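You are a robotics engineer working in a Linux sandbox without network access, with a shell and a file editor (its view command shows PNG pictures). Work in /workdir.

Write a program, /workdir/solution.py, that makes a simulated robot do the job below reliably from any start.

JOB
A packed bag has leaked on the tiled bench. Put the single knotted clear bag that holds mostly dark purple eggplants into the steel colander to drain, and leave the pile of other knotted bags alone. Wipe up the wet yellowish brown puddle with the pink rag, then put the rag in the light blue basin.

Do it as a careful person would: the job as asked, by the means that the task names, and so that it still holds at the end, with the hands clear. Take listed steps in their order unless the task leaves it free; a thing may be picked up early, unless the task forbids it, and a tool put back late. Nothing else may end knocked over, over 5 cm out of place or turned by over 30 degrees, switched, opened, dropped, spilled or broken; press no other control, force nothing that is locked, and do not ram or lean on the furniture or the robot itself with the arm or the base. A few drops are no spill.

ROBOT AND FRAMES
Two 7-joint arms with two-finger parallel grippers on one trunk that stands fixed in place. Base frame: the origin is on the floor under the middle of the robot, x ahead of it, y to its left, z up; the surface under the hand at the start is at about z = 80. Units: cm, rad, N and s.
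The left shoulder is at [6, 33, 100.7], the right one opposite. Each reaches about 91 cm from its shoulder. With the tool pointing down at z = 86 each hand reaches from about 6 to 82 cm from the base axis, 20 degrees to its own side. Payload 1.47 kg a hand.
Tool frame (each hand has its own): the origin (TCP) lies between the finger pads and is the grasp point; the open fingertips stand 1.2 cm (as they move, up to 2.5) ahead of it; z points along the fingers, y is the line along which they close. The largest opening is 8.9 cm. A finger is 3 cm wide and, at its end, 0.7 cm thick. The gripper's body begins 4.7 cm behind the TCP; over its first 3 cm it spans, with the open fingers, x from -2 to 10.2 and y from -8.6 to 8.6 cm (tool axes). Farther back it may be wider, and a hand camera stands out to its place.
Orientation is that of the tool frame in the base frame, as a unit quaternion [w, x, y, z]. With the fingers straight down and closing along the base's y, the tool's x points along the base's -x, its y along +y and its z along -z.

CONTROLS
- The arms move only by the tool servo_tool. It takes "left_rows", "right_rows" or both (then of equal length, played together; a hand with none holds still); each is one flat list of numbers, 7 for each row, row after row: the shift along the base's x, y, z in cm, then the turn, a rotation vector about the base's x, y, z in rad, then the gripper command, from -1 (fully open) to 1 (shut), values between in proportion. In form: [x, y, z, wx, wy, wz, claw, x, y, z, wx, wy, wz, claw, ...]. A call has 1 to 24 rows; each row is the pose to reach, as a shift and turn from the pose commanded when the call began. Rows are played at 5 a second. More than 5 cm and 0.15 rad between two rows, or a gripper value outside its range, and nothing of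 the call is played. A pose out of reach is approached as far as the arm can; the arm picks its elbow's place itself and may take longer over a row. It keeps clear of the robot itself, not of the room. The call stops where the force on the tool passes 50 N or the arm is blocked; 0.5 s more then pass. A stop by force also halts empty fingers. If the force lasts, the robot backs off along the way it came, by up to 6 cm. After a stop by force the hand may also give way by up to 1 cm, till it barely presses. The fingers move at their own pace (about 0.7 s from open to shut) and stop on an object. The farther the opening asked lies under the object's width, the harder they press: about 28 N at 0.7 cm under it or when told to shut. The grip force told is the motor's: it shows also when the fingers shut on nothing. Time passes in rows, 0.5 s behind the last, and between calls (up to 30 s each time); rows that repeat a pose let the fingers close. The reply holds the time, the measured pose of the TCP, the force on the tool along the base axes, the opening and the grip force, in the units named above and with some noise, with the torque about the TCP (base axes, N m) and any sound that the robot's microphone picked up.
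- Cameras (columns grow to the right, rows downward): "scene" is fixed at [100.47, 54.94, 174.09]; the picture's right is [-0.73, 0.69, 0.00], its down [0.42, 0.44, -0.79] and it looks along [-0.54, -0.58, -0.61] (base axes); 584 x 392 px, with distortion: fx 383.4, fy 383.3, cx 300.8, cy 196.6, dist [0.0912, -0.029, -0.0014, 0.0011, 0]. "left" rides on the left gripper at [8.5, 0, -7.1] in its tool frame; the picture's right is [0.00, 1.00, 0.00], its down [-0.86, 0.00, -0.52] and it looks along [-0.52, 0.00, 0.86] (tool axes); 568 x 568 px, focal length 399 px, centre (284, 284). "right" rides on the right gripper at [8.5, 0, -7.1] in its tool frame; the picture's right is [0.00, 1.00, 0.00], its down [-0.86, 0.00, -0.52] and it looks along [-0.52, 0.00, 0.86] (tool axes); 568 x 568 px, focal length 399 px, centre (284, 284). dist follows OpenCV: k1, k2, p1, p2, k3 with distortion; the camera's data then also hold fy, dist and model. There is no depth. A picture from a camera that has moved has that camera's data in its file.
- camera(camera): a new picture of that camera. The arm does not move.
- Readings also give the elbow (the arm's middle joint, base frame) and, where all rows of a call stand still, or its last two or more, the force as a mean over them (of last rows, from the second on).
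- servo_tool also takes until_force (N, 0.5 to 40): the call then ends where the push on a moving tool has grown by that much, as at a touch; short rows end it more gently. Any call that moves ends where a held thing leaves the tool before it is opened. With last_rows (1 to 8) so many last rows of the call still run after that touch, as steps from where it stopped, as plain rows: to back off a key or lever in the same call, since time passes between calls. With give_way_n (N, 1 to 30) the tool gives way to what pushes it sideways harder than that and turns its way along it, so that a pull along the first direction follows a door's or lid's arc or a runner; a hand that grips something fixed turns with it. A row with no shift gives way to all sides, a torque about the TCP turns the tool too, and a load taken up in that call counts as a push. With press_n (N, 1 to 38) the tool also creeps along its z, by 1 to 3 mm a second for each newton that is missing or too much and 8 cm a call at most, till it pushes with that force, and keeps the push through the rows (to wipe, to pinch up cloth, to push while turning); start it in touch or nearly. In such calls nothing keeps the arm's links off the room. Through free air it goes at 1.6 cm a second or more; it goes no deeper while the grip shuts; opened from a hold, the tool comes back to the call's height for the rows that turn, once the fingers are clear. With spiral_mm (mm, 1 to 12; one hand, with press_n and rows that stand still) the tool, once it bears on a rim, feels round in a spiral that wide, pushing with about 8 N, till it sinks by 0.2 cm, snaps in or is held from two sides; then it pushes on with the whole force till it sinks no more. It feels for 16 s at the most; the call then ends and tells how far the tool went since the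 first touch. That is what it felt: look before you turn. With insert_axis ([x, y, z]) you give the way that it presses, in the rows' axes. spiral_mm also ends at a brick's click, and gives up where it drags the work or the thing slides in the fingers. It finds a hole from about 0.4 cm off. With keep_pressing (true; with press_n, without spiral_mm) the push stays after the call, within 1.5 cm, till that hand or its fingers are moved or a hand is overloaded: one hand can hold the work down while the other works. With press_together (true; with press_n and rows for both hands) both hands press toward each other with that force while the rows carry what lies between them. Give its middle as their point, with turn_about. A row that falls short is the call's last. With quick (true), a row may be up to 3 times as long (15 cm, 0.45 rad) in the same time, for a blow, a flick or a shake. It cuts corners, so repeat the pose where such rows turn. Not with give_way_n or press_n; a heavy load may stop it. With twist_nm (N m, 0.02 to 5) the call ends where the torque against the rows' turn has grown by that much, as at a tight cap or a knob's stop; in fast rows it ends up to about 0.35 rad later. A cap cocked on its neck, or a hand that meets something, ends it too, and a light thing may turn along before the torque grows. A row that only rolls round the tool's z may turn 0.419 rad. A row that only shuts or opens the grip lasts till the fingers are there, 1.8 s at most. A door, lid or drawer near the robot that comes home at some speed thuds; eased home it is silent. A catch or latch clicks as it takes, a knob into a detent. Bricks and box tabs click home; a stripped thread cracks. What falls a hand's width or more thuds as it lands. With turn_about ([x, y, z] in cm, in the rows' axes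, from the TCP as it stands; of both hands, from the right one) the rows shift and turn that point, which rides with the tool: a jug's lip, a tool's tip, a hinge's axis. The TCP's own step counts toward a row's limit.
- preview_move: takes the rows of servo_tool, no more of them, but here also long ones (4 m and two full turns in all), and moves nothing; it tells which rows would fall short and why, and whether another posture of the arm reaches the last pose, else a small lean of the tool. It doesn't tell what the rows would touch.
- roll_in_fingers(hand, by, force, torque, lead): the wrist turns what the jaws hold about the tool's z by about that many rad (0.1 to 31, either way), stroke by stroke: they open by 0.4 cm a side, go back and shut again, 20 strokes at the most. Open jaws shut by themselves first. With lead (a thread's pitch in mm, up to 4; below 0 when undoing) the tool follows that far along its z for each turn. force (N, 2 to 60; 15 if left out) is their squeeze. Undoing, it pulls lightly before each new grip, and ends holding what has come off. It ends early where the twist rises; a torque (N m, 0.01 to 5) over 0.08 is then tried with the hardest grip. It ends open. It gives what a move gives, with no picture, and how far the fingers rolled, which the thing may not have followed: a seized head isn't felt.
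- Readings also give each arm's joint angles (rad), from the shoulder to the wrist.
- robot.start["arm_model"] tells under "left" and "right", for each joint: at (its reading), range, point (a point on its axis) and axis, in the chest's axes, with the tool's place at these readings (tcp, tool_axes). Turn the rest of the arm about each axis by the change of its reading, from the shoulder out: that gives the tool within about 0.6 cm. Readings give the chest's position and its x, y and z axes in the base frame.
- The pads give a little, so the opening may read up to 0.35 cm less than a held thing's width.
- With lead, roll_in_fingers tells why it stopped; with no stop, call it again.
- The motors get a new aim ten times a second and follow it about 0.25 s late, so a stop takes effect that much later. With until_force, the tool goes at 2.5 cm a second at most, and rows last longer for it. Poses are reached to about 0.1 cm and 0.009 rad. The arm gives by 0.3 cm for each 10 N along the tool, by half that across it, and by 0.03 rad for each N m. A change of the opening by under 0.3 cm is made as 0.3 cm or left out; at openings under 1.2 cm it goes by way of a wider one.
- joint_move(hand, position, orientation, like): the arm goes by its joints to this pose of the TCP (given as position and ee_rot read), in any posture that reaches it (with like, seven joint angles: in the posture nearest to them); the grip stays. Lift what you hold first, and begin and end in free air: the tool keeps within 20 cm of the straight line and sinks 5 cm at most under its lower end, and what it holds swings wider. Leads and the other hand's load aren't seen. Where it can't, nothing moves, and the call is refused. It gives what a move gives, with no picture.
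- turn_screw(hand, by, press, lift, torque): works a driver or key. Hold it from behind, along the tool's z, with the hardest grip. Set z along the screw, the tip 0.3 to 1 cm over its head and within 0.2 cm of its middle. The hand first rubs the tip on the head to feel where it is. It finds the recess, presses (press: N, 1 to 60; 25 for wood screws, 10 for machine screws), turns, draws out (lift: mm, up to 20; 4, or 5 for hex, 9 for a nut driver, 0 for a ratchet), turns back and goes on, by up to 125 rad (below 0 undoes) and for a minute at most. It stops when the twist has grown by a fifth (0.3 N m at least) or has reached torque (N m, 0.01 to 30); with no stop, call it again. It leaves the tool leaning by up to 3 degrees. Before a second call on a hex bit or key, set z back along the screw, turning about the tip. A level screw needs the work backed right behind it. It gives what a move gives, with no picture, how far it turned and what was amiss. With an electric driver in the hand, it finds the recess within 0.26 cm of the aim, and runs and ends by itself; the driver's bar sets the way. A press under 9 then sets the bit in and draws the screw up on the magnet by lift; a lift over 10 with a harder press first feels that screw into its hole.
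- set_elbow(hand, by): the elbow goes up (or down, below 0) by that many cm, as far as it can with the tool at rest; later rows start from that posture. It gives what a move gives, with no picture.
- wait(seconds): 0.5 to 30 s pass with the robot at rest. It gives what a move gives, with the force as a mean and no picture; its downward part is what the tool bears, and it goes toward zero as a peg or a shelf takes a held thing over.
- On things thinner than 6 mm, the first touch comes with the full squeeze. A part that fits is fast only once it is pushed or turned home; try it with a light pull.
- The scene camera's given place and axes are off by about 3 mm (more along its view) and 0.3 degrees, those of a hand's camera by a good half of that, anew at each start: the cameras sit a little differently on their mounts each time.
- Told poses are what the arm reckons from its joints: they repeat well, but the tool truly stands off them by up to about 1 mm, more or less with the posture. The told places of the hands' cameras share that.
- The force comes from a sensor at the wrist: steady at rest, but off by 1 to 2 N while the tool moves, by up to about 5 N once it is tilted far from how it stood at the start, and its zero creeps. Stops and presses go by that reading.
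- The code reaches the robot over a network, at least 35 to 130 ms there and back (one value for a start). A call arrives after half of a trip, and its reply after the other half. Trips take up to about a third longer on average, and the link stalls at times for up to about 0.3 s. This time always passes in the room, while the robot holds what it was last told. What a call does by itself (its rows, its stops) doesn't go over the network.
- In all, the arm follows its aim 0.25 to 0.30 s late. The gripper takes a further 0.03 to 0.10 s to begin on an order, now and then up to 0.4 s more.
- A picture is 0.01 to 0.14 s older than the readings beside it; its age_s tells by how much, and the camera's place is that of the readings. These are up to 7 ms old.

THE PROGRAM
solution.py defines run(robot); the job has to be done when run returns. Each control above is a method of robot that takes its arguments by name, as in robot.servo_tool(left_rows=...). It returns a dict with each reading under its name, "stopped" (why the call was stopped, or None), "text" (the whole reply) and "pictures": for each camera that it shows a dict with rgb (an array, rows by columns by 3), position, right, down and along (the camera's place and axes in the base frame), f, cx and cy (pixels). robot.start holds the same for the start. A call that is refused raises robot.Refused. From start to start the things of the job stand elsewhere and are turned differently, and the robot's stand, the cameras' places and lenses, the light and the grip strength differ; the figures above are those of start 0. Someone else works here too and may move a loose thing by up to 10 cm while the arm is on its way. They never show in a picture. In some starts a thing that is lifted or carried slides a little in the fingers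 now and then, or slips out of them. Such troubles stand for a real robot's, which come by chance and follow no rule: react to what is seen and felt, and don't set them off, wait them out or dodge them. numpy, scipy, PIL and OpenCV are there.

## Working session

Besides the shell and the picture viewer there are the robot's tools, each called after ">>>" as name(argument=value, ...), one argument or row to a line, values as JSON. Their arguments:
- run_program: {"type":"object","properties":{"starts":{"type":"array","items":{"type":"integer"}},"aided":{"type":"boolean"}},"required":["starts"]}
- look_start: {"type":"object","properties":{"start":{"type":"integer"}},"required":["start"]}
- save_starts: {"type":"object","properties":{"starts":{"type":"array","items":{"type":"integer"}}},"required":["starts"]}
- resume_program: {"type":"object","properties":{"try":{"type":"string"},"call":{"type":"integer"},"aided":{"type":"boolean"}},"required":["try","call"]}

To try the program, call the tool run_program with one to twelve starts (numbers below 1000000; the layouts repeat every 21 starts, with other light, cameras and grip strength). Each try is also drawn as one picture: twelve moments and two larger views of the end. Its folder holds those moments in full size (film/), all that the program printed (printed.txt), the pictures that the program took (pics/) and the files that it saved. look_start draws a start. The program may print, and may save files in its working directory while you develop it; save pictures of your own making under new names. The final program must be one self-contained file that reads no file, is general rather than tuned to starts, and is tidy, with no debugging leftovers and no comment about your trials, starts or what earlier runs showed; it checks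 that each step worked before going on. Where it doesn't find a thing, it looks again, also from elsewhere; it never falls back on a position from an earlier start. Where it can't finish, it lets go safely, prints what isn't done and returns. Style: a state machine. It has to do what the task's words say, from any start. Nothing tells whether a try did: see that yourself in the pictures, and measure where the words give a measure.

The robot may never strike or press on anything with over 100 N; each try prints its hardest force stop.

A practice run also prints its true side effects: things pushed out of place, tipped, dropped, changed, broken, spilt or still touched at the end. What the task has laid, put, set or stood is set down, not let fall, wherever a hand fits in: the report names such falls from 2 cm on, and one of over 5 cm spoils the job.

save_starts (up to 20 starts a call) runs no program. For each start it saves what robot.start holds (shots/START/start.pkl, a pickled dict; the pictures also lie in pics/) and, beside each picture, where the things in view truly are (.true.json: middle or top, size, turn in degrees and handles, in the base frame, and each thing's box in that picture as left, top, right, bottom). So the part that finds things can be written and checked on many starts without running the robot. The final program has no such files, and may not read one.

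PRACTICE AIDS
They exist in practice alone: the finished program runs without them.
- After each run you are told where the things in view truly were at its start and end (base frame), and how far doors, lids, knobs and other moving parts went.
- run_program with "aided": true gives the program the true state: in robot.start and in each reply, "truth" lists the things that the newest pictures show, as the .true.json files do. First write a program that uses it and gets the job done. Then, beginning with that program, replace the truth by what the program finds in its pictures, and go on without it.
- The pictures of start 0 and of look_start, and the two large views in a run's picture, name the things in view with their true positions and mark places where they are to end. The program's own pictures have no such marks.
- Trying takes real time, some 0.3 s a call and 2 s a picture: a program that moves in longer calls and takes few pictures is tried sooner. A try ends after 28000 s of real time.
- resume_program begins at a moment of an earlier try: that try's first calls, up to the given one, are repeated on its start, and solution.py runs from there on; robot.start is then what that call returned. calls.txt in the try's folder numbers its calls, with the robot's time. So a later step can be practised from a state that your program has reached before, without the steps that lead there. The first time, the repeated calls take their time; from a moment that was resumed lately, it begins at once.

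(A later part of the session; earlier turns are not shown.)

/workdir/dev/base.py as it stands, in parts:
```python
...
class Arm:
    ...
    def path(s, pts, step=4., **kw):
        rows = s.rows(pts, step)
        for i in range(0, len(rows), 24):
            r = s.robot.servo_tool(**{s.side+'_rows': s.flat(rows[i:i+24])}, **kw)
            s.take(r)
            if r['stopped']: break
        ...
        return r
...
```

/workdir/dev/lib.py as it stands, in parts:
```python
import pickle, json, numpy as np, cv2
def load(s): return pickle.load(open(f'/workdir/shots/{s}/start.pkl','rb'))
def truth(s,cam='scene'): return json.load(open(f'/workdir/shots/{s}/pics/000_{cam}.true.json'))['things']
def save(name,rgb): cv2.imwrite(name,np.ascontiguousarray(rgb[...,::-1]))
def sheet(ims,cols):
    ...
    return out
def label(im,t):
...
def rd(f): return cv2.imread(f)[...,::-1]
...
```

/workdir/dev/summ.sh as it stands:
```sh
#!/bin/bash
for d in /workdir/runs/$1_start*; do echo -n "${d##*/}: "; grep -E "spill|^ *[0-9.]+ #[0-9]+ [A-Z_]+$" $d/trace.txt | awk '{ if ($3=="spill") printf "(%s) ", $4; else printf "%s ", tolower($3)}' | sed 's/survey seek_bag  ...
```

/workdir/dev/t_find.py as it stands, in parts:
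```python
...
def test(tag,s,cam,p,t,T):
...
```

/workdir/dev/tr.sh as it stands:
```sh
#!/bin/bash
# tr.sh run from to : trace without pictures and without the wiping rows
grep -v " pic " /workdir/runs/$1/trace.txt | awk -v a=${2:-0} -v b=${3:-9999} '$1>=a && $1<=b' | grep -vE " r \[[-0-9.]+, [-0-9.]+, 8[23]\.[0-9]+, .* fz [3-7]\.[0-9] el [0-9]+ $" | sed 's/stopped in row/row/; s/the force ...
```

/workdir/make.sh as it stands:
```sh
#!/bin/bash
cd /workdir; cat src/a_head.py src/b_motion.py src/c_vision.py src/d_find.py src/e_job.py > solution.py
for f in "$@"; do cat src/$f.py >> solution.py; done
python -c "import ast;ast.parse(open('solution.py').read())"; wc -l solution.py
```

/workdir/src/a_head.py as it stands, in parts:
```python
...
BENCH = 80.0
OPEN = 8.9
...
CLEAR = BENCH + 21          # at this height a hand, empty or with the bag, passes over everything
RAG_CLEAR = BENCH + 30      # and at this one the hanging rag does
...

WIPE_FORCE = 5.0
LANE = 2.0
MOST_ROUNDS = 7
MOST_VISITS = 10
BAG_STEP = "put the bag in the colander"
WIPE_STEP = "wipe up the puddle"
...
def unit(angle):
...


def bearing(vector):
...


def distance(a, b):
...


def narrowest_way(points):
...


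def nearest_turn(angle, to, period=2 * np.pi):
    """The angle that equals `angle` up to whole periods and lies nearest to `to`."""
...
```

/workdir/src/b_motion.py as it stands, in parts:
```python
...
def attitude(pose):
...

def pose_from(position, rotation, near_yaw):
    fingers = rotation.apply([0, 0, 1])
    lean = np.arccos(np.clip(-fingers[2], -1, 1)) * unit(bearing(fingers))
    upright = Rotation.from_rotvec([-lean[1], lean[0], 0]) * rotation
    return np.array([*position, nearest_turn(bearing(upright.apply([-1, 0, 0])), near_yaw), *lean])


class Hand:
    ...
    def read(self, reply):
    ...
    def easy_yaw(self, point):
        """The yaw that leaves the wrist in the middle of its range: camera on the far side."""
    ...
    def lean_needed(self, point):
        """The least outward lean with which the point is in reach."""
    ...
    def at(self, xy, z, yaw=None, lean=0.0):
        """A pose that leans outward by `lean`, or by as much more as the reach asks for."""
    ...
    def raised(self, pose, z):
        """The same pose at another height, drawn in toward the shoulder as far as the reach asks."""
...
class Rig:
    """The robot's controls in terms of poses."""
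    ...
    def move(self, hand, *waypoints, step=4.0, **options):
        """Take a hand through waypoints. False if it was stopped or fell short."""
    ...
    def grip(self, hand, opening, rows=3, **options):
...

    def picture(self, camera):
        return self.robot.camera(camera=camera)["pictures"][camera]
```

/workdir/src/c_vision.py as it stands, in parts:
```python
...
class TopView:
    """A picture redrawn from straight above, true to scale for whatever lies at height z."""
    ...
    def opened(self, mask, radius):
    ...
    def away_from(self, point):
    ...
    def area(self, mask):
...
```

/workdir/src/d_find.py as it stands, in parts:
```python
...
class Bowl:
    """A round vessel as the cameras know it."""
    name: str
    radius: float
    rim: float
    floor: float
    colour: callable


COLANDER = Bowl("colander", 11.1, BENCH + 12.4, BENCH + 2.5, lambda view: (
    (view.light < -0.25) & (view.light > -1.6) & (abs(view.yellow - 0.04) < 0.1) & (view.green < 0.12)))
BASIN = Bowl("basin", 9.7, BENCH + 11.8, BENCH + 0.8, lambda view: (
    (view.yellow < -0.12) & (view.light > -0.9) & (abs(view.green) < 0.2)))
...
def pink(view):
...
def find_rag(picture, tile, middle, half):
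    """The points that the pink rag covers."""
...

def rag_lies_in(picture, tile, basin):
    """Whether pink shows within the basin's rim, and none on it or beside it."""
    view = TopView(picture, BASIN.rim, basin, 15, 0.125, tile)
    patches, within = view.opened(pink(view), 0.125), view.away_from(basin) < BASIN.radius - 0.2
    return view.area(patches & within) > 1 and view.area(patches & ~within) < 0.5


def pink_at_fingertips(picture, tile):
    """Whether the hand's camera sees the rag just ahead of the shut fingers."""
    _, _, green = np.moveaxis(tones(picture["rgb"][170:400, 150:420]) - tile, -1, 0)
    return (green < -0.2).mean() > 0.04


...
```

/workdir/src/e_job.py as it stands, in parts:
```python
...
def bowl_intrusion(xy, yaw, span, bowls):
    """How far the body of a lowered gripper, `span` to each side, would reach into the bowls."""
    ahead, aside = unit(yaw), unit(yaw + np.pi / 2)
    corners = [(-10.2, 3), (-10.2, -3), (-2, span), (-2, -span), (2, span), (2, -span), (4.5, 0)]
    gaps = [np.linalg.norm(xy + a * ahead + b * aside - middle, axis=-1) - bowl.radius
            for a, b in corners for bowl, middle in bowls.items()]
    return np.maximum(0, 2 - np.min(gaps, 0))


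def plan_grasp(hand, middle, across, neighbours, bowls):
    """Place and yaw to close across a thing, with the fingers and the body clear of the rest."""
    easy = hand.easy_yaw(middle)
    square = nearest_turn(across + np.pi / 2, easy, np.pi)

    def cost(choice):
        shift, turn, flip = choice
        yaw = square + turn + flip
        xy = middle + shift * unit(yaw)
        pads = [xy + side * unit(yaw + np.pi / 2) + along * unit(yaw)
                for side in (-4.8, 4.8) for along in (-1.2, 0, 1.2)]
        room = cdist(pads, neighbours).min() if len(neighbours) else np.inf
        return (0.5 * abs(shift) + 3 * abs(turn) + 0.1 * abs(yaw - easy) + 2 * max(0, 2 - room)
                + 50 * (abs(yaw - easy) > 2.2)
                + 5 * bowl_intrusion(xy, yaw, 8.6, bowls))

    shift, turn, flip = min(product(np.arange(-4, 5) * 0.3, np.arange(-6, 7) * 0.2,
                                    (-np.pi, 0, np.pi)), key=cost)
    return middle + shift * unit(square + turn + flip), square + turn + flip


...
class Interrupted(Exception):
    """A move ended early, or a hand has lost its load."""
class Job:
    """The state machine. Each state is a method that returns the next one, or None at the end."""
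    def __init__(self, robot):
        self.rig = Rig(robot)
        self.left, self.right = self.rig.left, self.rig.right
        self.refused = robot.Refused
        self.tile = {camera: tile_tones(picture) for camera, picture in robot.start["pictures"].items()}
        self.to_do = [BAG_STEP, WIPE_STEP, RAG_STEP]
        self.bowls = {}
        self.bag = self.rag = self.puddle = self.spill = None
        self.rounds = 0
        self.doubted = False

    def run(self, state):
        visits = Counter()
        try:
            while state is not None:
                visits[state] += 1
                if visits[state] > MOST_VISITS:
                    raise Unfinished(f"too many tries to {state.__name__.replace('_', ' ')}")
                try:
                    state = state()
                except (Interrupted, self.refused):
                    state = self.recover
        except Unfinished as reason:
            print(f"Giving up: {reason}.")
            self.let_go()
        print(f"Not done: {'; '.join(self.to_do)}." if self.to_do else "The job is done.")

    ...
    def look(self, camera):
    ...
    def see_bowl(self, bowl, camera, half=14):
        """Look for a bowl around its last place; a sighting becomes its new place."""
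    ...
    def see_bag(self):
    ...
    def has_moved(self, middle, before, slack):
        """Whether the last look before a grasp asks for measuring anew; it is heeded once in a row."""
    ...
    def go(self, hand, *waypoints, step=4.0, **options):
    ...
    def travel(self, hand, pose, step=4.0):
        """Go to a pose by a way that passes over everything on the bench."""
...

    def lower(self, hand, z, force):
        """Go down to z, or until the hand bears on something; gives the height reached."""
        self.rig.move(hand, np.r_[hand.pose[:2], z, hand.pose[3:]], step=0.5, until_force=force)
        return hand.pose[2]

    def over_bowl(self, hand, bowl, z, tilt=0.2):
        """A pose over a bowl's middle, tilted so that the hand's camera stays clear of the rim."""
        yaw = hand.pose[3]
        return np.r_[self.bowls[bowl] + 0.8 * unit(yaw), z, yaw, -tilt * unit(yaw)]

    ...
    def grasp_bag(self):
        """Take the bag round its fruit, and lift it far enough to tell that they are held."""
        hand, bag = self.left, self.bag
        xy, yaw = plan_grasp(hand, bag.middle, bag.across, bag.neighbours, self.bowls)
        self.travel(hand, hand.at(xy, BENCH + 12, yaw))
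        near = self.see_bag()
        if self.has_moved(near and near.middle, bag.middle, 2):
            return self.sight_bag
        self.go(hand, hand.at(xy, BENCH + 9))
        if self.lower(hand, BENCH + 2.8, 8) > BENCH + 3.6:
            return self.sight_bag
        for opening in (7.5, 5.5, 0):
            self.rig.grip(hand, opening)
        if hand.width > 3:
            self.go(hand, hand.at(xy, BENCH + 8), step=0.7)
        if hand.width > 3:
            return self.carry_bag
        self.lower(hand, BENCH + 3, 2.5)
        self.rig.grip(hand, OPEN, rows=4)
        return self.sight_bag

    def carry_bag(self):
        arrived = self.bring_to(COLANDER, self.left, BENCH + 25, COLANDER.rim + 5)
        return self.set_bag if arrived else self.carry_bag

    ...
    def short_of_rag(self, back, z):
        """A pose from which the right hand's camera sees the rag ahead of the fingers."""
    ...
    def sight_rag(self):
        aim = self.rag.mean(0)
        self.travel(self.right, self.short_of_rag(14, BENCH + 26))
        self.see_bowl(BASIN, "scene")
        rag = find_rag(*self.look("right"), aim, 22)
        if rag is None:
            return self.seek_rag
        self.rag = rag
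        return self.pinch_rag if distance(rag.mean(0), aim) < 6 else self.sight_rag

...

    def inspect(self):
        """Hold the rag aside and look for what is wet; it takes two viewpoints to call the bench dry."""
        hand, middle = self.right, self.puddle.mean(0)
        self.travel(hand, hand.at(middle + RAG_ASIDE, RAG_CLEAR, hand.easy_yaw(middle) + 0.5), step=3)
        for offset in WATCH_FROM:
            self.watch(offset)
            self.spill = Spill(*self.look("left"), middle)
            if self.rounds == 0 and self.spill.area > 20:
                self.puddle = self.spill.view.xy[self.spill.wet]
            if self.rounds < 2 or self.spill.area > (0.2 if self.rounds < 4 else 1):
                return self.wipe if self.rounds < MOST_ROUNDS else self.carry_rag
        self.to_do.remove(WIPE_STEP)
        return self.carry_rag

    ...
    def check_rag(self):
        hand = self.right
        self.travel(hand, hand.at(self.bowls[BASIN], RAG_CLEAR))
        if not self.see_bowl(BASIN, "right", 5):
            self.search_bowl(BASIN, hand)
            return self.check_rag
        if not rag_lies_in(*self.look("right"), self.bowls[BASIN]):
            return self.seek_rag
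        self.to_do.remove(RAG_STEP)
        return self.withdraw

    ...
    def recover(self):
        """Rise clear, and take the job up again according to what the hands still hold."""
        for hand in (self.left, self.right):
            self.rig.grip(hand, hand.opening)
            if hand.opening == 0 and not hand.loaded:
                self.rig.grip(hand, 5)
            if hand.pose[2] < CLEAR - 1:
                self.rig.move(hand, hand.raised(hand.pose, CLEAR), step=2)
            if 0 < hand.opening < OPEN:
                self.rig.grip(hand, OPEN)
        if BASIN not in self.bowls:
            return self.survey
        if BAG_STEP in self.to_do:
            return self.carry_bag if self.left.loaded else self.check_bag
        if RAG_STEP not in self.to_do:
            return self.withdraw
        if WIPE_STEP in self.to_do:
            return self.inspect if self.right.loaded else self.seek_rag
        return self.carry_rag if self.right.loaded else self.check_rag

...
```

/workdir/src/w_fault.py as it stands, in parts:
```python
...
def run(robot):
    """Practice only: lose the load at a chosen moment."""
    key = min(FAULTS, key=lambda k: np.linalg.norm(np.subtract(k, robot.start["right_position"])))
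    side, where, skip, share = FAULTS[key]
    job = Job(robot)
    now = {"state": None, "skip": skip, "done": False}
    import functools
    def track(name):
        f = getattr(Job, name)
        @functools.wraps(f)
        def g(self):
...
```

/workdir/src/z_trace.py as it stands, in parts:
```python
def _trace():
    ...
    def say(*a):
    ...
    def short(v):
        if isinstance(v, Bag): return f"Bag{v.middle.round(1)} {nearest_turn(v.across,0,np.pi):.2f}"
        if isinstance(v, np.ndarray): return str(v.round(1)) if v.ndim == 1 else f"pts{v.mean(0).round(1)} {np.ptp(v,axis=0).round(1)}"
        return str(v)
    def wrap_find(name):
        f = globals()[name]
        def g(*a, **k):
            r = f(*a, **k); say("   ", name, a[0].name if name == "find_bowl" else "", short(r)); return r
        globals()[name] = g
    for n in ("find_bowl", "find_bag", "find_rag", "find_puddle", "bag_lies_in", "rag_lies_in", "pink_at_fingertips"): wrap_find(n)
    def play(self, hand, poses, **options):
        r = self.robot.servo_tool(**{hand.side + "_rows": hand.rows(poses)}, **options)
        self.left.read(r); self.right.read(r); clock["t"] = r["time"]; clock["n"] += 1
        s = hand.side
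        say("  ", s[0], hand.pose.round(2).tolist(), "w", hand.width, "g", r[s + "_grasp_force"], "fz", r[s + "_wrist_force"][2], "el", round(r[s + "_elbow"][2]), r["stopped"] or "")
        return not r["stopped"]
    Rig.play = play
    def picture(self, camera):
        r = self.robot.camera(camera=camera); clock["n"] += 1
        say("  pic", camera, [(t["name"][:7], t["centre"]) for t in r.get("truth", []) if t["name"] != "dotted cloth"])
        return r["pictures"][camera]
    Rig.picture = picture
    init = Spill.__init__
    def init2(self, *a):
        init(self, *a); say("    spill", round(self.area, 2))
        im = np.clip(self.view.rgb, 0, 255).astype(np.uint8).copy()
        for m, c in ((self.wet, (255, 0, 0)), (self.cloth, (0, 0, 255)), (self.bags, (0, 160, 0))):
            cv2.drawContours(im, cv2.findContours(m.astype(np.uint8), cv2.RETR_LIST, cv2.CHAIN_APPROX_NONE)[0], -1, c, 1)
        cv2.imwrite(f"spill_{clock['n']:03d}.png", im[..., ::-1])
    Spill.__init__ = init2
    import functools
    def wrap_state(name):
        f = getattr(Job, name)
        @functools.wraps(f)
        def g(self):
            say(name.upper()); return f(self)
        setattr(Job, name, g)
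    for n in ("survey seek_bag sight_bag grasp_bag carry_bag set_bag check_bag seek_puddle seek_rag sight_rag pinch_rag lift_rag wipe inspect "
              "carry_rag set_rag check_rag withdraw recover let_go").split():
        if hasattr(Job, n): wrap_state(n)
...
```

```bash
cd /workdir && cp -r src dev/src_v2 && python - <<'EOF'
def sub(p, old, new):
    s=open(p).read(); assert s.count(old)==1, (p, old, s.count(old)); open(p,'w').write(s.replace(old,new))
def between(p, a, b, new):
    s=open(p).read(); i=s.index(a); j=s.index(b,i); open(p,'w').write(s[:i]+new+s[j:])

# head
sub('src/a_head.py','WIPE_FORCE = 5.0\n','CLOTH_REACH = 26            # so far from the basin\'s middle, a rag may lie on the cloth under it\nWIPE_FORCE = 5.0\n')

# motion
sub('src/b_motion.py','def pose_from(position','''def along(pose, z):
    """The pose slid along the line of its fingers to height z."""
    fingers = attitude(pose).apply([0, 0, 1])
    return np.r_[pose[:3] + fingers * (z - pose[2]) / fingers[2], pose[3:]]


def pose_from(position''')
sub('src/b_motion.py','    def picture(self, camera):','''    def weigh(self, hand):
        return -self.robot.wait(seconds=2)[hand.side + "_wrist_force"][2]

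    def picture(self, camera):''')

# finders
p='src/d_find.py'
sub(p,'''    """A round vessel as the cameras know it."""
    name: str
    radius: float
''','''    """A round vessel: the radius of its rim, that with its handles, two heights and a colour test."""
    name: str
    radius: float
    reach: float
''')
sub(p,'Bowl("colander", 11.1, ','Bowl("colander", 11.1, 15.5, ')
sub(p,'Bowl("basin", 9.7, ','Bowl("basin", 9.7, 9.7, ')
between(p,'def rag_lies_in','def pink_at_fingertips','''def rag_at_basin(picture, tile, basin):
    """The points at which pink shows within the basin's rim, and those on it or beyond it."""
    view = TopView(picture, BASIN.rim, basin, 15, 0.125, tile)
    patches, within = view.opened(pink(view), 0.125), view.away_from(basin) < BASIN.radius - 0.2
    return [view.xy[part & (view.area(part) > 0.7)] for part in (patches & within, patches & ~within)]


''')

# planning
p='src/e_job.py'
sub(p,'- middle, axis=-1) - bowl.radius','- middle, axis=-1) - bowl.reach')
between(p,'def plan_grasp(','    def cost(choice):','''def plan_grasp(hand, middle, z, across, neighbours, bowls):
    """A pose to close across a thing, with the fingers and the body clear of the rest.

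    Right beside a bowl the hand turns its flat side to it and leans away from it.
    """
    easy = hand.easy_yaw(middle)
    for bowl, centre in bowls.items():
        lean = min(0.1 * (bowl.reach + 5 - distance(middle, centre)), 0.4)
        if lean > 0:
            toward = nearest_turn(bearing(centre - middle), easy)
            return np.r_[middle, z + 0.7 * lean, np.clip(toward, easy - 2.2, easy + 2.2),
                         lean * unit(toward)]
    square = nearest_turn(across + np.pi / 2, easy, np.pi)

''')
sub(p,'''    return middle + shift * unit(square + turn + flip), square + turn + flip
''','''    yaw = square + turn + flip
    return hand.at(middle + shift * unit(yaw), z, yaw)
''')
sub(p,'''        self.rounds = 0
''','''        self.visits = Counter()
        self.rounds = 0
''')
sub(p,'''        visits = Counter()
        try:
            while state is not None:
                visits[state] += 1
                if visits[state] > MOST_VISITS:''','''        try:
            while state is not None:
                self.visits[state] += 1
                if self.visits[state] > MOST_VISITS:''')
between(p,'    def lower(self, hand, z, force):','    def over_bowl','''    def feel_to(self, hand, pose, force):
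        """Go slowly to a pose, or until the hand bears on something; gives the height reached."""
        self.rig.move(hand, pose, step=0.5, until_force=force)
        return hand.pose[2]

    def lower(self, hand, z, force):
        return self.feel_to(hand, np.r_[hand.pose[:2], z, hand.pose[3:]], force)

''')
between(p,'        xy, yaw = plan_grasp(hand, bag.middle','    def carry_bag','''        pose = plan_grasp(hand, bag.middle, BENCH + 2.8, bag.across, bag.neighbours, self.bowls)
        self.travel(hand, along(pose, BENCH + 12))
        near = self.see_bag()
        if self.has_moved(near and near.middle, bag.middle, 2):
            return self.sight_bag
        self.go(hand, along(pose, BENCH + 9))
        if self.feel_to(hand, pose, 8) < pose[2] + 0.8:
            for opening in (7.5, 5.5, 0):
                self.rig.grip(hand, opening)
            if hand.width > 3:
                self.go(hand, along(pose, BENCH + 8), step=0.7)
            if hand.width > 3:
                self.go(hand, along(pose, CLEAR - 3), step=2.5)
                return self.carry_bag
            self.feel_to(hand, pose, 2.5)
            self.rig.grip(hand, OPEN, rows=4)
        self.go(hand, along(pose, CLEAR - 3), step=2.5)
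        return self.sight_bag

''')
between(p,'        return self.pinch_rag if distance(rag.mean(0), aim) < 6','    def inspect(self):','''        if distance(rag.mean(0), aim) > 6:
            return self.sight_rag
        return self.pick_rag if distance(rag.mean(0), self.bowls[BASIN]) < CLOTH_REACH else self.pinch_rag

    def rag_grasp(self, xy, z):
        bags = [] if self.spill is None else self.spill.view.xy[self.spill.bags][::9]
        return plan_grasp(self.right, xy, z, narrowest_way(self.rag), bags, self.bowls)

    def pinch_pose(self):
        """A pose over the rag; far out, the hand leans and aims a little short of the middle."""
        hand, middle = self.right, self.rag.mean(0)
        outward = unit(hand.outward(middle))
        xy = middle - 0.14 * np.ptp(self.rag @ outward) * outward
        lean = hand.lean_needed(np.r_[xy + 1.5 * outward, BENCH])
        if lean > 0.1:
            return hand.at(xy, BENCH + 6, hand.easy_yaw(xy), lean)
        return self.rag_grasp(middle, BENCH + 8)

    def pinch_rag(self):
        """Take a heaped rag between the fingers, or press them on a flat one and gather a fold."""
        hand, middle = self.right, self.rag.mean(0)
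        self.go(hand, self.short_of_rag(6, BENCH + 15))
        near = find_rag(*self.look("right"), middle, 22)
        if self.has_moved(None if near is None else near.mean(0), middle, 3.5):
            return self.sight_rag
        pose = self.pinch_pose()
        self.go(hand, hand.raised(pose, BENCH + 15), pose, step=2)
        if np.ptp(self.rag, axis=0).max() < 16:
            self.lower(hand, BENCH + 3.1, 3)
            self.rig.grip(hand, 0, rows=5)
        if not hand.loaded:
            self.rig.grip(hand, OPEN, rows=1)
            self.lower(hand, BENCH + 0.8, 4)
            self.rig.grip(hand, 0, rows=6, press_n=6)
        outward = unit(hand.outward(pose))
        back = np.r_[-max(0, pose[4:] @ outward) * outward, 0, 0, 0, 0]
        self.rig.move(hand, hand.raised(pose + 5 * back, BENCH + 13),
                      hand.raised(pose + 22 * back, RAG_CLEAR), step=2)
        return self.check_hold

    def pick_pose(self, within, beyond):
        """A grasp on a rag that hangs over the basin's rim, lies in the basin, or lies beside it."""
        hand, basin = self.right, self.bowls[BASIN]
        deeper = 0.25 * min(self.visits[self.pick_rag] - 1, 3)
        if len(within) and len(beyond):
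            way = bearing(np.vstack([within, beyond]).mean(0) - basin)
            xy = basin + (BASIN.radius + (2.4 if len(beyond) > len(within) else -4.2)) * unit(way)
            return hand.at(xy, BASIN.rim - 1.5 - deeper, nearest_turn(way, hand.easy_yaw(xy), np.pi))
        if len(within):
            return self.over_bowl(hand, BASIN, BASIN.floor + 3.3 - deeper, tilt=0.3)
        reach = np.linalg.norm(self.rag - basin, axis=1)
        return self.rag_grasp(self.rag[reach > np.percentile(reach, 30)].mean(0), BENCH + 3.4 - deeper)

    def pick_rag(self):
        """Take the rag by a raised fold near the basin; put it back if anything else comes along."""
        hand = self.right
        self.travel(hand, hand.at(self.bowls[BASIN], RAG_CLEAR))
        self.see_bowl(BASIN, "right", 5)
        pose = self.pick_pose(*rag_at_basin(*self.look("right"), self.bowls[BASIN]))
        near, clear = along(pose, pose[2] + 5), along(pose, pose[2] + 13)
        self.travel(hand, clear)
        self.rig.grip(hand, 7, rows=1)
        empty = self.rig.weigh(hand)
        self.go(hand, near, step=2)
        self.feel_to(hand, pose, 3)
        self.rig.grip(hand, 0, rows=5)
        self.rig.move(hand, clear, hand.raised(clear, RAG_CLEAR), step=1.5)
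        if self.rig.weigh(hand) > empty + 0.65:
            self.go(hand, clear, near, step=1.5)
            self.feel_to(hand, pose, 3)
            raise Interrupted(hand)
        return self.check_hold

    def check_hold(self):
        if self.right.loaded and pink_at_fingertips(*self.look("right")):
            return self.inspect if WIPE_STEP in self.to_do else self.carry_rag
        self.rig.grip(self.right, OPEN)
        return self.sight_rag

''')
sub(p,'''            raise Interrupted(hand)
''','''            self.rig.grip(hand, 5)
            return self.recover
''')
sub(p,'''        if not rag_lies_in(*self.look("right"), self.bowls[BASIN]):
            return self.seek_rag
''','''        within, beyond = rag_at_basin(*self.look("right"), self.bowls[BASIN])
        if len(beyond) or not len(within):
            return self.seek_rag
''')
p='src/z_trace.py'
sub(p,'"rag_lies_in"','"rag_at_basin"')
sub(p,'pinch_rag lift_rag wipe','pinch_rag pick_rag check_hold wipe')
sub(p,'''        return str(v)
''','''        if isinstance(v, list): return str([len(x) for x in v])
        return str(v)
''')
sub(p,'    Rig.picture = picture\n','''    Rig.picture = picture
    weigh = Rig.weigh
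    def weigh2(self, hand):
        w = weigh(self, hand); clock["n"] += 1; say("    weigh", w); return w
    Rig.weigh = weigh2
''')
s=open('dev/summ.sh').read().replace('pinch_rag lift_rag','pinch_rag check_hold'); open('dev/summ.sh','w').write(s)
EOF
grep -n "along" src/*.py | grep -v '"along"' | cut -c1-140
```

```text
src/b_motion.py:13:def along(pose, z):
src/b_motion.py:14:    """The pose slid along the line of its fingers to height z."""
src/e_job.py:32:        pads = [xy + side * unit(yaw + np.pi / 2) + along * unit(yaw)
src/e_job.py:33:                for side in (-4.8, 4.8) for along in (-1.2, 0, 1.2)]
src/e_job.py:48:    lane_of, along = (wet @ axes.T).T
src/e_job.py:53:        covered = along[abs(lane_of - lane) < 0.75 * LANE]
src/e_job.py:218:        self.travel(hand, along(pose, BENCH + 12))
src/e_job.py:222:        self.go(hand, along(pose, BENCH + 9))
src/e_job.py:227:                self.go(hand, along(pose, BENCH + 8), step=0.7)
src/e_job.py:229:                self.go(hand, along(pose, CLEAR - 3), step=2.5)
src/e_job.py:233:        self.go(hand, along(pose, CLEAR - 3), step=2.5)
src/e_job.py:336:        """Take the rag by a raised fold near the basin; put it back if anything else comes along."""
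src/e_job.py:341:        near, clear = along(pose, pose[2] + 5), along(pose, pose[2] + 13)
```

```bash
cd /workdir && sed -i 's/^def along(pose, z):/def slid(pose, z):/; s/The pose slid along the line/The pose moved along the line/' src/b_motion.py && sed -i 's/along(pose,/slid(pose,/g' src/e_job.py && cat > dev/mkfault.py <<'EOF'
import pickle,sys
plan=eval(sys.argv[1])
tab={tuple(float(x) for x in pickle.load(open(f'/workdir/shots/{s}/start.pkl','rb'))['right_position']):v for s,v in plan.items()}
open('/workdir/src/w_fault.py','w').write('''

FAULTS = %r


def run(robot):
    """Practice only: lose the load at a chosen place beside its bowl."""
    key = min(FAULTS, key=lambda k: np.linalg.norm(np.subtract(k, robot.start["right_position"])))
    what, radius, way = FAULTS[key]
    job = Job(robot)
    hand, bowl = (job.left, COLANDER) if what == "bag" else (job.right, BASIN)
    where = {"bag": "carry_bag", "rag": "carry_rag", "wipe": "inspect"}[what]
    real = getattr(Job, where)
    def faulty(self):
        setattr(Job, where, real)
        xy = self.bowls[bowl] + radius * unit(way)
        self.travel(hand, hand.at(xy, BENCH + 21 if what == "bag" else RAG_CLEAR), step=2.5)
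        self.rig.grip(hand, OPEN, rows=4)
        hand.opening = 0
        print("FAULT", what, radius, way)
        raise Interrupted
    setattr(Job, where, faulty)
    if what == "bag":
        def seek_rag(self): return None
        Job.seek_rag = seek_rag
    else:
        job.to_do.remove(BAG_STEP)
        def seek_bag(self): return self.seek_rag
        Job.seek_bag = seek_bag
        if what == "rag":
            job.to_do.remove(WIPE_STEP)
    job.run(job.survey)
''' % tab)
EOF
python dev/mkfault.py "{3:('bag',20,-1.75),15:('bag',18,-1.5),10:('bag',21,-1.6),8:('rag',16,0.4),12:('rag',19,0.3),13:('rag',9.5,0.15),9:('rag',6,0.3),1:('rag',12,1.4),6:('rag',15,1.0),18:('rag',9,1.6),14:('wipe',0,0),7:('rag',13,0)}"; ./make.sh z_trace w_fault
```

```text
1046 solution.py
```

>>> run_program(
  starts=[3,15,10,8,12,13,9,1,6,18,14,7],
  aided=true,
)

```text
start 3: the program ran to its end; ended at 82 s after 52 calls; force stops 0; side effects: none; picture: runs/016_start3/film.png
truly, at the start (base frame, cm): knotted bag middle [37.8, -9.9, 83.4], turned -89.0 degrees; colander middle [45.3, 25.9, 86.2], turned 86.0 degrees; pink rag middle [86.5, -52.9, 80.9], its own corners [[79.8, -49.4, 80.1], [80.3, -58.7, 80.1], [94.8, -55.4, 80.1], [93.6, -46.1, 80.1]], 46% lying open; small basin middle [51.7, -49.1, 86.0], turned 116.0 degrees; knotted bag middle [32.2, -17.0, 83.9], turned -82.0 degrees; dotted cloth middle [52.6, -50.9, 80.6], its own corners [[44.9, -69.2, 80.1], [31.4, -43.3, 80.1], [59.4, -29.4, 80.1], [71.4, -58.3, 82.3]], 83% lying open
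truly, at the end (base frame, cm): knotted bag middle [46.3, 26.4, 86.3]; colander middle [45.3, 25.9, 86.2], turned 86.0 degrees; pink rag middle [86.5, -52.9, 80.9], its own corners [[79.8, -49.4, 80.1], [80.3, -58.7, 80.1], [94.8, -55.4, 80.1], [93.6, -46.1, 80.1]], 46% lying open; small basin middle [51.7, -49.1, 86.0], turned 116.0 degrees; dotted cloth middle [52.6, -50.9, 80.6], its own corners [[44.9, -69.2, 80.1], [31.4, -43.3, 80.1], [59.4, -29.4, 80.1], [71.4, -58.3, 82.3]], 83% lying open
FAULT bag 20 -1.75
Not done: wipe up the puddle; put the rag in the basin.

start 15: the program ran to its end; ended at 87 s after 57 calls; force stops 0; side effects: none; picture: runs/016_start15/film.png
truly, at the start (base frame, cm): knotted bag middle [37.8, -14.9, 83.4], turned -89.0 degrees; colander middle [49.3, 26.5, 86.2], turned -4.0 degrees; pink rag middle [86.5, -57.9, 80.9], its own corners [[79.8, -54.3, 80.1], [80.3, -63.7, 80.1], [94.8, -60.4, 80.1], [93.6, -51.1, 80.1]], 46% lying open; small basin middle [40.6, -59.4, 86.0], turned 141.0 degrees; knotted bag middle [32.2, -22.0, 83.9], turned -82.0 degrees; dotted cloth middle [42.3, -60.6, 80.5], its own corners [[43.2, -80.5, 80.1], [19.8, -62.9, 79.5], [39.1, -38.2, 80.1], [64.1, -58.4, 80.1]], 86% lying open
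truly, at the end (base frame, cm): knotted bag middle [48.9, 25.8, 84.6]; colander middle [49.3, 26.5, 86.2], turned -4.0 degrees; pink rag middle [86.5, -57.9, 80.9], its own corners [[79.8, -54.3, 80.1], [80.3, -63.7, 80.1], [94.8, -60.4, 80.1], [93.6, -51.1, 80.1]], 46% lying open; small basin middle [40.6, -59.4, 86.0], turned 141.0 degrees; dotted cloth middle [42.3, -60.6, 80.5], its own corners [[43.2, -80.5, 80.1], [19.8, -62.9, 79.5], [39.1, -38.2, 80.1], [64.1, -58.4, 80.1]], 86% lying open; dial scale middle [90.9, 32.0, 88.3], turned -90.0 degrees
FAULT bag 18 -1.5
Not done: wipe up the puddle; put the rag in the basin.

start 10: the program ran to its end; ended at 74 s after 52 calls; force stops 0; side effects: none; picture: runs/016_start10/film.png
truly, at the start (base frame, cm): knotted bag middle [37.8, -9.9, 83.4], turned -89.0 degrees; colander middle [37.1, 25.3, 86.2], turned 93.0 degrees; pink rag middle [86.5, -52.9, 80.9], its own corners [[79.8, -49.4, 80.1], [80.3, -58.7, 80.1], [94.8, -55.4, 80.1], [93.6, -46.1, 80.1]], 46% lying open; small basin middle [41.9, -56.1, 86.0], turned 89.0 degrees; knotted bag middle [32.2, -17.0, 83.9], turned -82.0 degrees
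truly, at the end (base frame, cm): knotted bag middle [36.7, 25.4, 84.6]; colander middle [37.1, 25.3, 86.2], turned 93.0 degrees; pink rag middle [86.5, -52.9, 80.9], its own corners [[79.8, -49.4, 80.1], [80.3, -58.7, 80.1], [94.8, -55.4, 80.1], [93.6, -46.1, 80.1]], 46% lying open; small basin middle [41.9, -56.1, 86.0], turned 89.0 degrees; dotted cloth middle [41.9, -58.2, 80.5], its own corners [[26.8, -71.2, 80.1], [26.4, -41.7, 80.1], [57.7, -42.0, 80.1], [57.2, -74.2, 80.1]], 87% lying open
FAULT bag 21 -1.6
Not done: wipe up the puddle; put the rag in the basin.

start 8: the program ran to its end; ended at 86 s after 58 calls; force stops 0; side effects: rag was laid on the spill, not wiped over it; picture: runs/016_start8/film.png
truly, at the start (base frame, cm): knotted bag middle [37.8, -14.9, 83.4], turned -89.0 degrees; colander middle [42.5, 15.1, 86.2], turned 62.0 degrees; pink rag middle [86.5, -57.9, 80.9], its own corners [[79.8, -54.3, 80.1], [80.3, -63.7, 80.1], [94.8, -60.4, 80.1], [93.6, -51.1, 80.1]], 46% lying open; small basin middle [48.3, -54.8, 86.0], turned -167.0 degrees; knotted bag middle [32.2, -22.0, 83.9], turned -82.0 degrees
truly, at the end (base frame, cm): knotted bag middle [37.8, -14.9, 83.4], turned -89.0 degrees; colander middle [42.5, 15.1, 86.2], turned 62.0 degrees; pink rag middle [46.6, -54.8, 82.4], its own corners [[47.5, -54.8, 80.7], [48.1, -59.1, 81.1], [50.5, -59.2, 81.5], [45.0, -51.7, 82.4]], 25% lying open; small basin middle [48.3, -54.8, 86.0], turned -167.0 degrees; dotted cloth middle [50.4, -54.3, 80.4], its own corners [[66.6, -66.0, 80.1], [38.1, -73.2, 80.1], [30.9, -42.8, 80.1], [62.4, -35.6, 80.1]], 87% lying open
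FAULT rag 16 0.4
The job is done.

start 12: the program ran to its end; ended at 98 s after 58 calls; force stops 0; side effects: rag was laid on the spill, not wiped over it; picture: runs/016_start12/film.png
truly, at the start (base frame, cm): knotted bag middle [37.8, -9.9, 83.4], turned -89.0 degrees; colander middle [40.9, 19.2, 86.2], turned -137.0 degrees; pink rag middle [86.5, -52.9, 80.9], its own corners [[79.8, -49.4, 80.1], [80.3, -58.7, 80.1], [94.8, -55.4, 80.1], [93.6, -46.1, 80.1]], 46% lying open; small basin middle [44.4, -59.1, 86.0], turned -171.0 degrees; knotted bag middle [32.2, -17.0, 83.9], turned -82.0 degrees; dotted cloth middle [46.4, -58.7, 80.5], its own corners [[61.7, -71.5, 80.1], [32.9, -76.8, 80.1], [27.8, -45.9, 80.1], [59.6, -41.1, 80.1]], 86% lying open
truly, at the end (base frame, cm): knotted bag middle [37.8, -9.9, 83.4], turned -89.0 degrees; colander middle [40.9, 19.2, 86.2], turned -137.0 degrees; pink rag middle [43.9, -59.2, 82.5], its own corners [[44.0, -56.8, 81.3], [44.8, -57.2, 80.6], [47.9, -60.5, 81.0], [48.2, -54.8, 82.3]], 26% lying open; small basin middle [44.4, -59.1, 86.0], turned -171.0 degrees; dotted cloth middle [46.4, -58.7, 80.4], its own corners [[61.8, -71.5, 80.1], [32.9, -76.8, 80.1], [27.8, -45.9, 80.1], [59.6, -41.0, 80.1]], 86% lying open
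FAULT rag 19 0.3
The job is done.

start 13: the program ran to its end; ended at 93 s after 58 calls; force stops 0; side effects: rag was laid on the spill, not wiped over it; picture: runs/016_start13/film.png
truly, at the start (base frame, cm): knotted bag middle [37.8, -9.9, 83.4], turned -89.0 degrees; colander middle [40.8, 33.4, 86.2], turned -148.0 degrees; pink rag middle [86.5, -52.9, 80.9], its own corners [[79.8, -49.3, 80.1], [80.3, -58.7, 80.1], [94.8, -55.4, 80.1], [93.6, -46.1, 80.1]], 46% lying open; small basin middle [46.0, -55.1, 86.0], turned -139.0 degrees; knotted bag middle [32.2, -17.0, 83.9], turned -82.0 degrees
truly, at the end (base frame, cm): knotted bag middle [37.8, -9.9, 83.4], turned -89.0 degrees; colander middle [40.8, 33.4, 86.2], turned -148.0 degrees; pink rag middle [47.9, -56.8, 83.4], its own corners [[48.7, -54.3, 81.4], [46.0, -54.3, 80.6], [49.3, -58.4, 81.3], [45.7, -54.8, 82.4]], 20% lying open; small basin middle [46.0, -55.1, 86.0], turned -139.0 degrees; dotted cloth middle [47.6, -53.7, 80.5], its own corners [[67.4, -56.3, 80.1], [45.7, -76.2, 80.1], [24.9, -52.8, 80.1], [49.2, -31.8, 80.1]], 86% lying open
FAULT rag 9.5 0.15
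The job is done.

start 9: the program ran to its end; ended at 49 s after 28 calls; force stops 0; side effects: rag was laid on the spill, not wiped over it; picture: runs/016_start9/film.png
truly, at the start (base frame, cm): knotted bag middle [37.8, 5.1, 83.4], turned -89.0 degrees; colander middle [42.8, 46.9, 86.2], turned -90.0 degrees; pink rag middle [86.5, -37.9, 80.9], its own corners [[79.8, -34.4, 80.1], [80.3, -43.7, 80.1], [94.8, -40.4, 80.1], [93.6, -31.1, 80.1]], 46% lying open; small basin middle [39.6, -43.9, 86.0], turned 113.0 degrees; knotted bag middle [32.2, -2.0, 83.9], turned -82.0 degrees
truly, at the end (base frame, cm): knotted bag middle [37.8, 5.1, 83.4], turned -89.0 degrees; colander middle [42.8, 46.9, 86.2], turned -90.0 degrees; pink rag middle [41.9, -43.4, 82.7], its own corners [[37.6, -44.5, 81.1], [37.9, -47.9, 81.1], [47.2, -46.2, 84.6], [41.3, -38.3, 82.3]], 31% lying open; small basin middle [39.6, -43.9, 86.0], turned 113.0 degrees; dotted cloth middle [40.5, -45.8, 80.5], its own corners [[31.7, -63.7, 80.1], [20.0, -36.8, 79.0], [48.5, -24.7, 80.1], [60.8, -54.5, 80.1]], 87% lying open
FAULT rag 6 0.3
The job is done.

start 1: the program ran to its end; ended at 94 s after 58 calls; force stops 0; side effects: rag was laid on the spill, not wiped over it; picture: runs/016_start1/film.png
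truly, at the start (base frame, cm): knotted bag middle [37.8, 5.1, 83.4], turned -89.0 degrees; colander middle [49.9, 49.3, 86.2], turned 77.0 degrees; pink rag middle [86.5, -37.9, 80.9], its own corners [[79.8, -34.4, 80.1], [80.3, -43.7, 80.1], [94.8, -40.4, 80.1], [93.6, -31.1, 80.1]], 46% lying open; small basin middle [41.6, -38.6, 86.0], turned -177.0 degrees; knotted bag middle [32.2, -2.0, 83.9], turned -82.0 degrees; dotted cloth middle [43.7, -38.4, 80.5], its own corners [[57.7, -52.8, 80.1], [28.3, -55.0, 80.1], [26.5, -23.7, 80.1], [58.6, -22.2, 80.1]], 86% lying open
truly, at the end (base frame, cm): knotted bag middle [37.8, 5.1, 83.4], turned -89.0 degrees; colander middle [49.9, 49.3, 86.2], turned 77.0 degrees; pink rag middle [40.7, -39.8, 82.5], its own corners [[37.4, -39.0, 81.1], [37.5, -40.5, 81.2], [42.4, -40.6, 80.9], [43.1, -40.0, 81.1]], 26% lying open; small basin middle [41.5, -39.0, 86.0], turned -177.0 degrees; dotted cloth middle [43.7, -38.4, 80.4], its own corners [[57.7, -52.8, 80.1], [28.3, -55.0, 80.1], [26.4, -23.8, 80.1], [58.9, -22.0, 80.1]], 88% lying open
FAULT rag 12 1.4
The job is done.

start 6: the program ran to its end; ended at 107 s after 77 calls; force stops 0; side effects: dotted cloth was pushed out of place; rag was laid on the spill, not wiped over it; picture: runs/016_start6/film.png
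truly, at the start (base frame, cm): knotted bag middle [37.8, -9.9, 83.4], turned -89.0 degrees; colander middle [41.1, 26.6, 86.2], turned -166.0 degrees; pink rag middle [86.5, -52.9, 80.9], its own corners [[79.8, -49.4, 80.1], [80.3, -58.7, 80.1], [94.8, -55.4, 80.1], [93.6, -46.1, 80.1]], 46% lying open; small basin middle [31.2, -58.5, 86.0], turned -77.0 degrees; knotted bag middle [32.2, -17.0, 83.9], turned -82.0 degrees; dotted cloth middle [30.8, -56.4, 79.5], its own corners [[41.6, -40.2, 80.1], [49.6, -68.7, 80.1], [18.9, -75.3, 80.1], [15.7, -44.7, 74.2]], 80% lying open
truly, at the end (base frame, cm): knotted bag middle [37.8, -9.9, 83.4], turned -89.0 degrees; colander middle [41.1, 26.6, 86.2], turned -166.0 degrees; pink rag middle [34.7, -49.1, 83.4], its own corners [[33.6, -44.1, 85.8], [32.3, -45.5, 84.7], [38.3, -53.2, 80.8], [35.1, -47.6, 81.4]], 22% lying open; small basin middle [36.2, -50.4, 85.9], turned -86.0 degrees; dotted cloth middle [35.9, -41.9, 85.8], its own corners [[34.4, -43.2, 85.8], [39.9, -37.9, 86.6], [38.3, -41.9, 80.1], [35.6, -36.6, 81.6]], 15% lying open
FAULT rag 15 1.0
The job is done.

start 18: the program ran to its end; ended at 45 s after 28 calls; force stops 0; side effects: rag was laid on the spill, not wiped over it; picture: runs/016_start18/film.png
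truly, at the start (base frame, cm): knotted bag middle [37.8, -4.9, 83.4], turned -89.0 degrees; colander middle [38.2, 31.8, 86.2], turned -89.0 degrees; pink rag middle [86.5, -47.9, 80.9], its own corners [[79.8, -44.3, 80.1], [80.3, -53.7, 80.1], [94.8, -50.4, 80.1], [93.6, -41.1, 80.1]], 46% lying open; small basin middle [51.5, -49.7, 86.0], turned 159.0 degrees; knotted bag middle [32.2, -12.0, 83.9], turned -82.0 degrees; dotted cloth middle [53.3, -50.3, 80.6], its own corners [[60.4, -69.1, 80.1], [32.8, -59.5, 80.1], [43.5, -30.0, 80.1], [72.4, -41.7, 81.3]], 84% lying open
truly, at the end (base frame, cm): knotted bag middle [37.8, -4.9, 83.4], turned -89.0 degrees; colander middle [38.2, 31.8, 86.2], turned -89.0 degrees; pink rag middle [50.0, -48.9, 82.7], its own corners [[45.4, -45.6, 84.0], [47.0, -46.4, 82.0], [54.5, -50.8, 81.1], [51.3, -43.3, 82.7]], 25% lying open; small basin middle [51.5, -49.7, 86.0], turned 159.0 degrees; dotted cloth middle [53.3, -50.3, 80.6], its own corners [[60.4, -69.1, 80.1], [32.8, -59.5, 80.1], [43.5, -30.0, 80.1], [72.4, -41.7, 81.3]], 84% lying open
FAULT rag 9 1.6
The job is done.

start 14: the program ran to its end; ended at 213 s after 98 calls; force stops 0; side effects: none; picture: runs/016_start14/film.png
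truly, at the start (base frame, cm): knotted bag middle [37.8, -14.9, 83.4], turned -89.0 degrees; colander middle [38.7, 27.1, 86.2], turned 176.0 degrees; pink rag middle [86.5, -57.9, 80.9], its own corners [[79.8, -54.3, 80.1], [80.3, -63.7, 80.1], [94.8, -60.4, 80.1], [93.6, -51.1, 80.1]], 46% lying open; small basin middle [31.3, -64.6, 86.0], turned -17.0 degrees; knotted bag middle [32.2, -22.0, 83.9], turned -82.0 degrees
truly, at the end (base frame, cm): knotted bag middle [37.8, -14.9, 83.4], turned -89.0 degrees; colander middle [38.7, 27.1, 86.2], turned 176.0 degrees; pink rag middle [31.5, -64.8, 82.6], its own corners [[26.0, -64.8, 82.0], [31.7, -63.9, 80.9], [37.5, -64.9, 83.5], [32.7, -65.1, 80.5]], 20% lying open; small basin middle [31.3, -64.6, 86.0], turned -17.0 degrees; dotted cloth middle [29.6, -63.6, 78.8], its own corners [[19.9, -46.7, 77.0], [49.0, -53.3, 80.1], [40.4, -83.6, 80.1], [11.0, -70.2, 75.6]], 76% lying open
FAULT wipe 0 0
The job is done.

start 7: the program ran to its end; ended at 99 s after 58 calls; force stops 0; side effects: rag was laid on the spill, not wiped over it; picture: runs/016_start7/film.png
truly, at the start (base frame, cm): knotted bag middle [37.8, -19.9, 83.4], turned -89.0 degrees; colander middle [51.4, 25.8, 86.2], turned 7.0 degrees; pink rag middle [86.5, -62.9, 80.9], its own corners [[79.8, -59.4, 80.1], [80.3, -68.7, 80.1], [94.8, -65.4, 80.1], [93.6, -56.1, 80.1]], 46% lying open; small basin middle [43.1, -68.6, 86.0], turned 57.0 degrees; knotted bag middle [32.2, -27.0, 83.9], turned -82.0 degrees
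truly, at the end (base frame, cm): knotted bag middle [37.8, -19.9, 83.4], turned -89.0 degrees; colander middle [51.4, 25.8, 86.2], turned 7.0 degrees; pink rag middle [40.7, -69.2, 82.8], its own corners [[43.7, -64.3, 81.2], [40.0, -72.1, 82.0], [39.1, -72.7, 81.9], [42.7, -67.4, 80.6]], 23% lying open; small basin middle [42.6, -68.6, 86.0], turned 57.0 degrees; dotted cloth middle [42.0, -70.4, 80.5], its own corners [[22.2, -73.0, 80.1], [37.7, -48.3, 80.1], [64.0, -65.1, 80.1], [46.1, -92.1, 80.1]], 86% lying open
FAULT rag 13 0
The job is done.
```

```bash
cd /workdir; dev/summ.sh 016 | cut -c1-250; for s in 8 12 13 1 7 14 6; do echo -n "$s: "; grep -E "weigh|rag_at_basin" runs/016_start$s/trace.txt | awk '{printf "%s %s%s; ", $3,$4,$5}'; echo; done; dev/tr.sh 016_start6 36 110 150 | awk '/PICK_RAG/{f=1} f' | head -48; cd dev; python - <<'EOF'
from lib import *
fs=sorted(glob.glob(f'/workdir/runs/016_start6/pics/*_right.png'))[6:14]
save('/workdir/pics/t6.png',sheet([label(cv2.resize(rd(f),None,fx=.6,fy=.6,interpolation=cv2.INTER_AREA),os.path.basename(f)[:3]) for f in fs],4))
EOF
```

```text
016_start1: survey RAG recover check_rag seek_rag sight_rag pick_rag check_hold END 
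016_start10: survey seek_bag sight_bag grasp_bag recover check_bag seek_bag sight_bag grasp_bag carry_bag set_bag check_bag 
016_start12: survey RAG recover check_rag seek_rag sight_rag pick_rag check_hold END 
016_start13: survey RAG recover check_rag seek_rag sight_rag pick_rag check_hold END 
016_start14: survey RAG recover seek_rag sight_rag sight_rag pick_rag check_hold (83.14) wipe (0.0) wipe (0.0) (0.0) END 
016_start15: survey seek_bag sight_bag grasp_bag recover check_bag seek_bag sight_bag grasp_bag sight_bag grasp_bag carry_bag set_bag check_bag 
016_start18: survey RAG recover check_rag withdraw 
016_start3: survey seek_bag sight_bag grasp_bag recover check_bag seek_bag sight_bag grasp_bag carry_bag set_bag check_bag 
016_start6: survey RAG recover check_rag seek_rag sight_rag pick_rag check_hold carry_rag carry_rag END 
016_start7: survey RAG recover check_rag seek_rag sight_rag pick_rag check_hold END 
016_start8: survey RAG recover check_rag seek_rag sight_rag pick_rag check_hold END 
016_start9: survey RAG recover check_rag withdraw 
8: rag_at_basin [0,142]; rag_at_basin [0,248]; weigh -0.0; weigh -0.0; rag_at_basin [2074,0]; 
12: rag_at_basin [0,366]; rag_at_basin [0,403]; weigh 0.1; weigh -0.0; rag_at_basin [1743,0]; 
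13: rag_at_basin [488,415]; rag_at_basin [526,411]; weigh -0.3; weigh 0.3; rag_at_basin [1351,0]; 
1: rag_at_basin [0,1184]; rag_at_basin [0,1083]; weigh 0.2; weigh -0.0; rag_at_basin [1867,0]; 
7: rag_at_basin [0,610]; rag_at_basin [0,1319]; weigh -0.2; weigh -0.2; rag_at_basin [2384,0]; 
14: rag_at_basin [1707,0]; weigh -0.3; weigh 0.1; rag_at_basin [978,0]; 
6: rag_at_basin [0,1413]; rag_at_basin [0,1557]; weigh 0.3; weigh 0.2; rag_at_basin [1554,0]; 
  48.5 #31 PICK_RAG
  50.2 #32    r [30.87, -58.4, 110.0, 2.76, 0.0, 0.01] w 8.88 g 0.0 fz -0.1 el 130 
  50.2 #33     find_bowl basin [ 31.  -58.8]
  50.2 #34     rag_at_basin  [0, 1557]
  52.7 #35    r [40.72, -45.07, 96.4, 3.49, -0.0, 0.0] w 8.88 g 0.0 fz 0.0 el 130 
  54.0 #36    r [40.69, -45.07, 96.39, 3.49, -0.0, 0.0] w 7.0 g 0.2 fz -0.2 el 130 
  54.0 #37     weigh 0.3
  58.0 #38    r [40.59, -45.14, 88.42, 3.49, -0.0, -0.01] w 7.0 g 0.0 fz -0.1 el 130 
  60.9 #39    r [40.55, -45.19, 83.39, 3.49, 0.0, 0.0] w 7.0 g 0.0 fz 0.3 el 130 
  64.5 #40    r [40.59, -45.23, 83.4, 3.49, -0.0, 0.0] w 0.48 g 28.1 fz 0.8 el 130 
  69.0 #41    r [40.54, -45.12, 109.92, 3.49, -0.0, 0.0] w 0.48 g 28.3 fz -0.9 el 130 
  69.0 #42     weigh 0.2
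  69.0 #42 CHECK_HOLD
  69.0 #43     pink_at_fingertips  True
  69.0 #43 CARRY_RAG
  69.0 #44     find_bowl basin None
  69.0 #45     find_bowl basin None
  69.0 #46     find_bowl basin None
  75.1 #47    r [41.69, -43.18, 111.26, 2.86, 0.62, -0.18] w 0.48 g 28.0 fz -1.8 el 123 
  75.1 #48     find_bowl basin None
  75.1 #49     find_bowl basin [ 35.6 -52.4]
  77.6 #50    r [35.57, -52.5, 113.97, 2.86, -0.0, -0.0] w 0.48 g 28.2 fz -0.7 el 130 
  77.6 #51     find_bowl basin None
  79.0 #52    r [34.8, -52.19, 109.04, 2.87, 0.19, -0.06] w 0.48 g 27.8 fz -0.6 el 128 
  79.0 #53     find_bowl basin [ 40.1 -54.9]
  79.0 #53 CARRY_RAG
  79.0 #54     find_bowl basin [ 40.3 -55.2]
  80.6 #55    r [40.34, -55.16, 114.03, 2.87, 0.0, -0.0] w 0.48 g 27.7 fz -0.2 el 130 
  80.6 #56     find_bowl basin None
  82.0 #57    r [39.52, -54.9, 108.99, 2.87, 0.19, -0.05] w 0.48 g 27.7 fz -0.5 el 129 
  82.0 #58     find_bowl basin None
  82.0 #58 CARRY_RAG
  82.0 #59     find_bowl basin None
  82.0 #60     find_bowl basin None
  82.0 #61     find_bowl basin None
  84.5 #62    r [41.73, -43.28, 111.15, 2.86, 0.62, -0.17] w 0.48 g 27.4 fz -0.8 el 123 
  84.5 #63     find_bowl basin [ 35.8 -50.4]
  86.5 #64    r [35.77, -50.39, 114.09, 2.86, -0.0, -0.0] w 0.48 g 28.0 fz -0.3 el 130 
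  86.5 #65     find_bowl basin None
  87.9 #66    r [35.03, -50.25, 108.94, 2.86, 0.19, -0.05] w 0.48 g 27.8 fz -0.6 el 127 
  87.9 #67     find_bowl basin [ 36.1 -50.7]
  87.9 #67 SET_RAG
  90.0 #68    r [35.05, -50.23, 98.78, 2.86, 0.19, -0.06] w 0.48 g 27.4 fz -0.3 el 127 
  95.5 #69    r [35.1, -50.15, 86.82, 2.86, 0.19, -0.05] w 0.48 g 27.6 fz -0.3 el 129 
  96.8 #70    r [34.99, -50.25, 85.28, 2.86, 0.19, -0.05] w 0.48 g 28.2 fz 0.3 el 130 
  98.8 #71    r [35.01, -50.26, 85.29, 2.86, 0.19, -0.05] w 5.04 g 0.0 fz 0.0 el 130 
 101.7 #72    r [34.99, -50.28, 97.86, 2.86, 0.19, -0.05] w 5.04 g 0.1 fz -0.2 el 127 
 103.3 #73    r [34.99, -50.29, 97.86, 2.86, 0.19, -0.05] w 8.88 g 0.0 fz -0.3 el 127 
```

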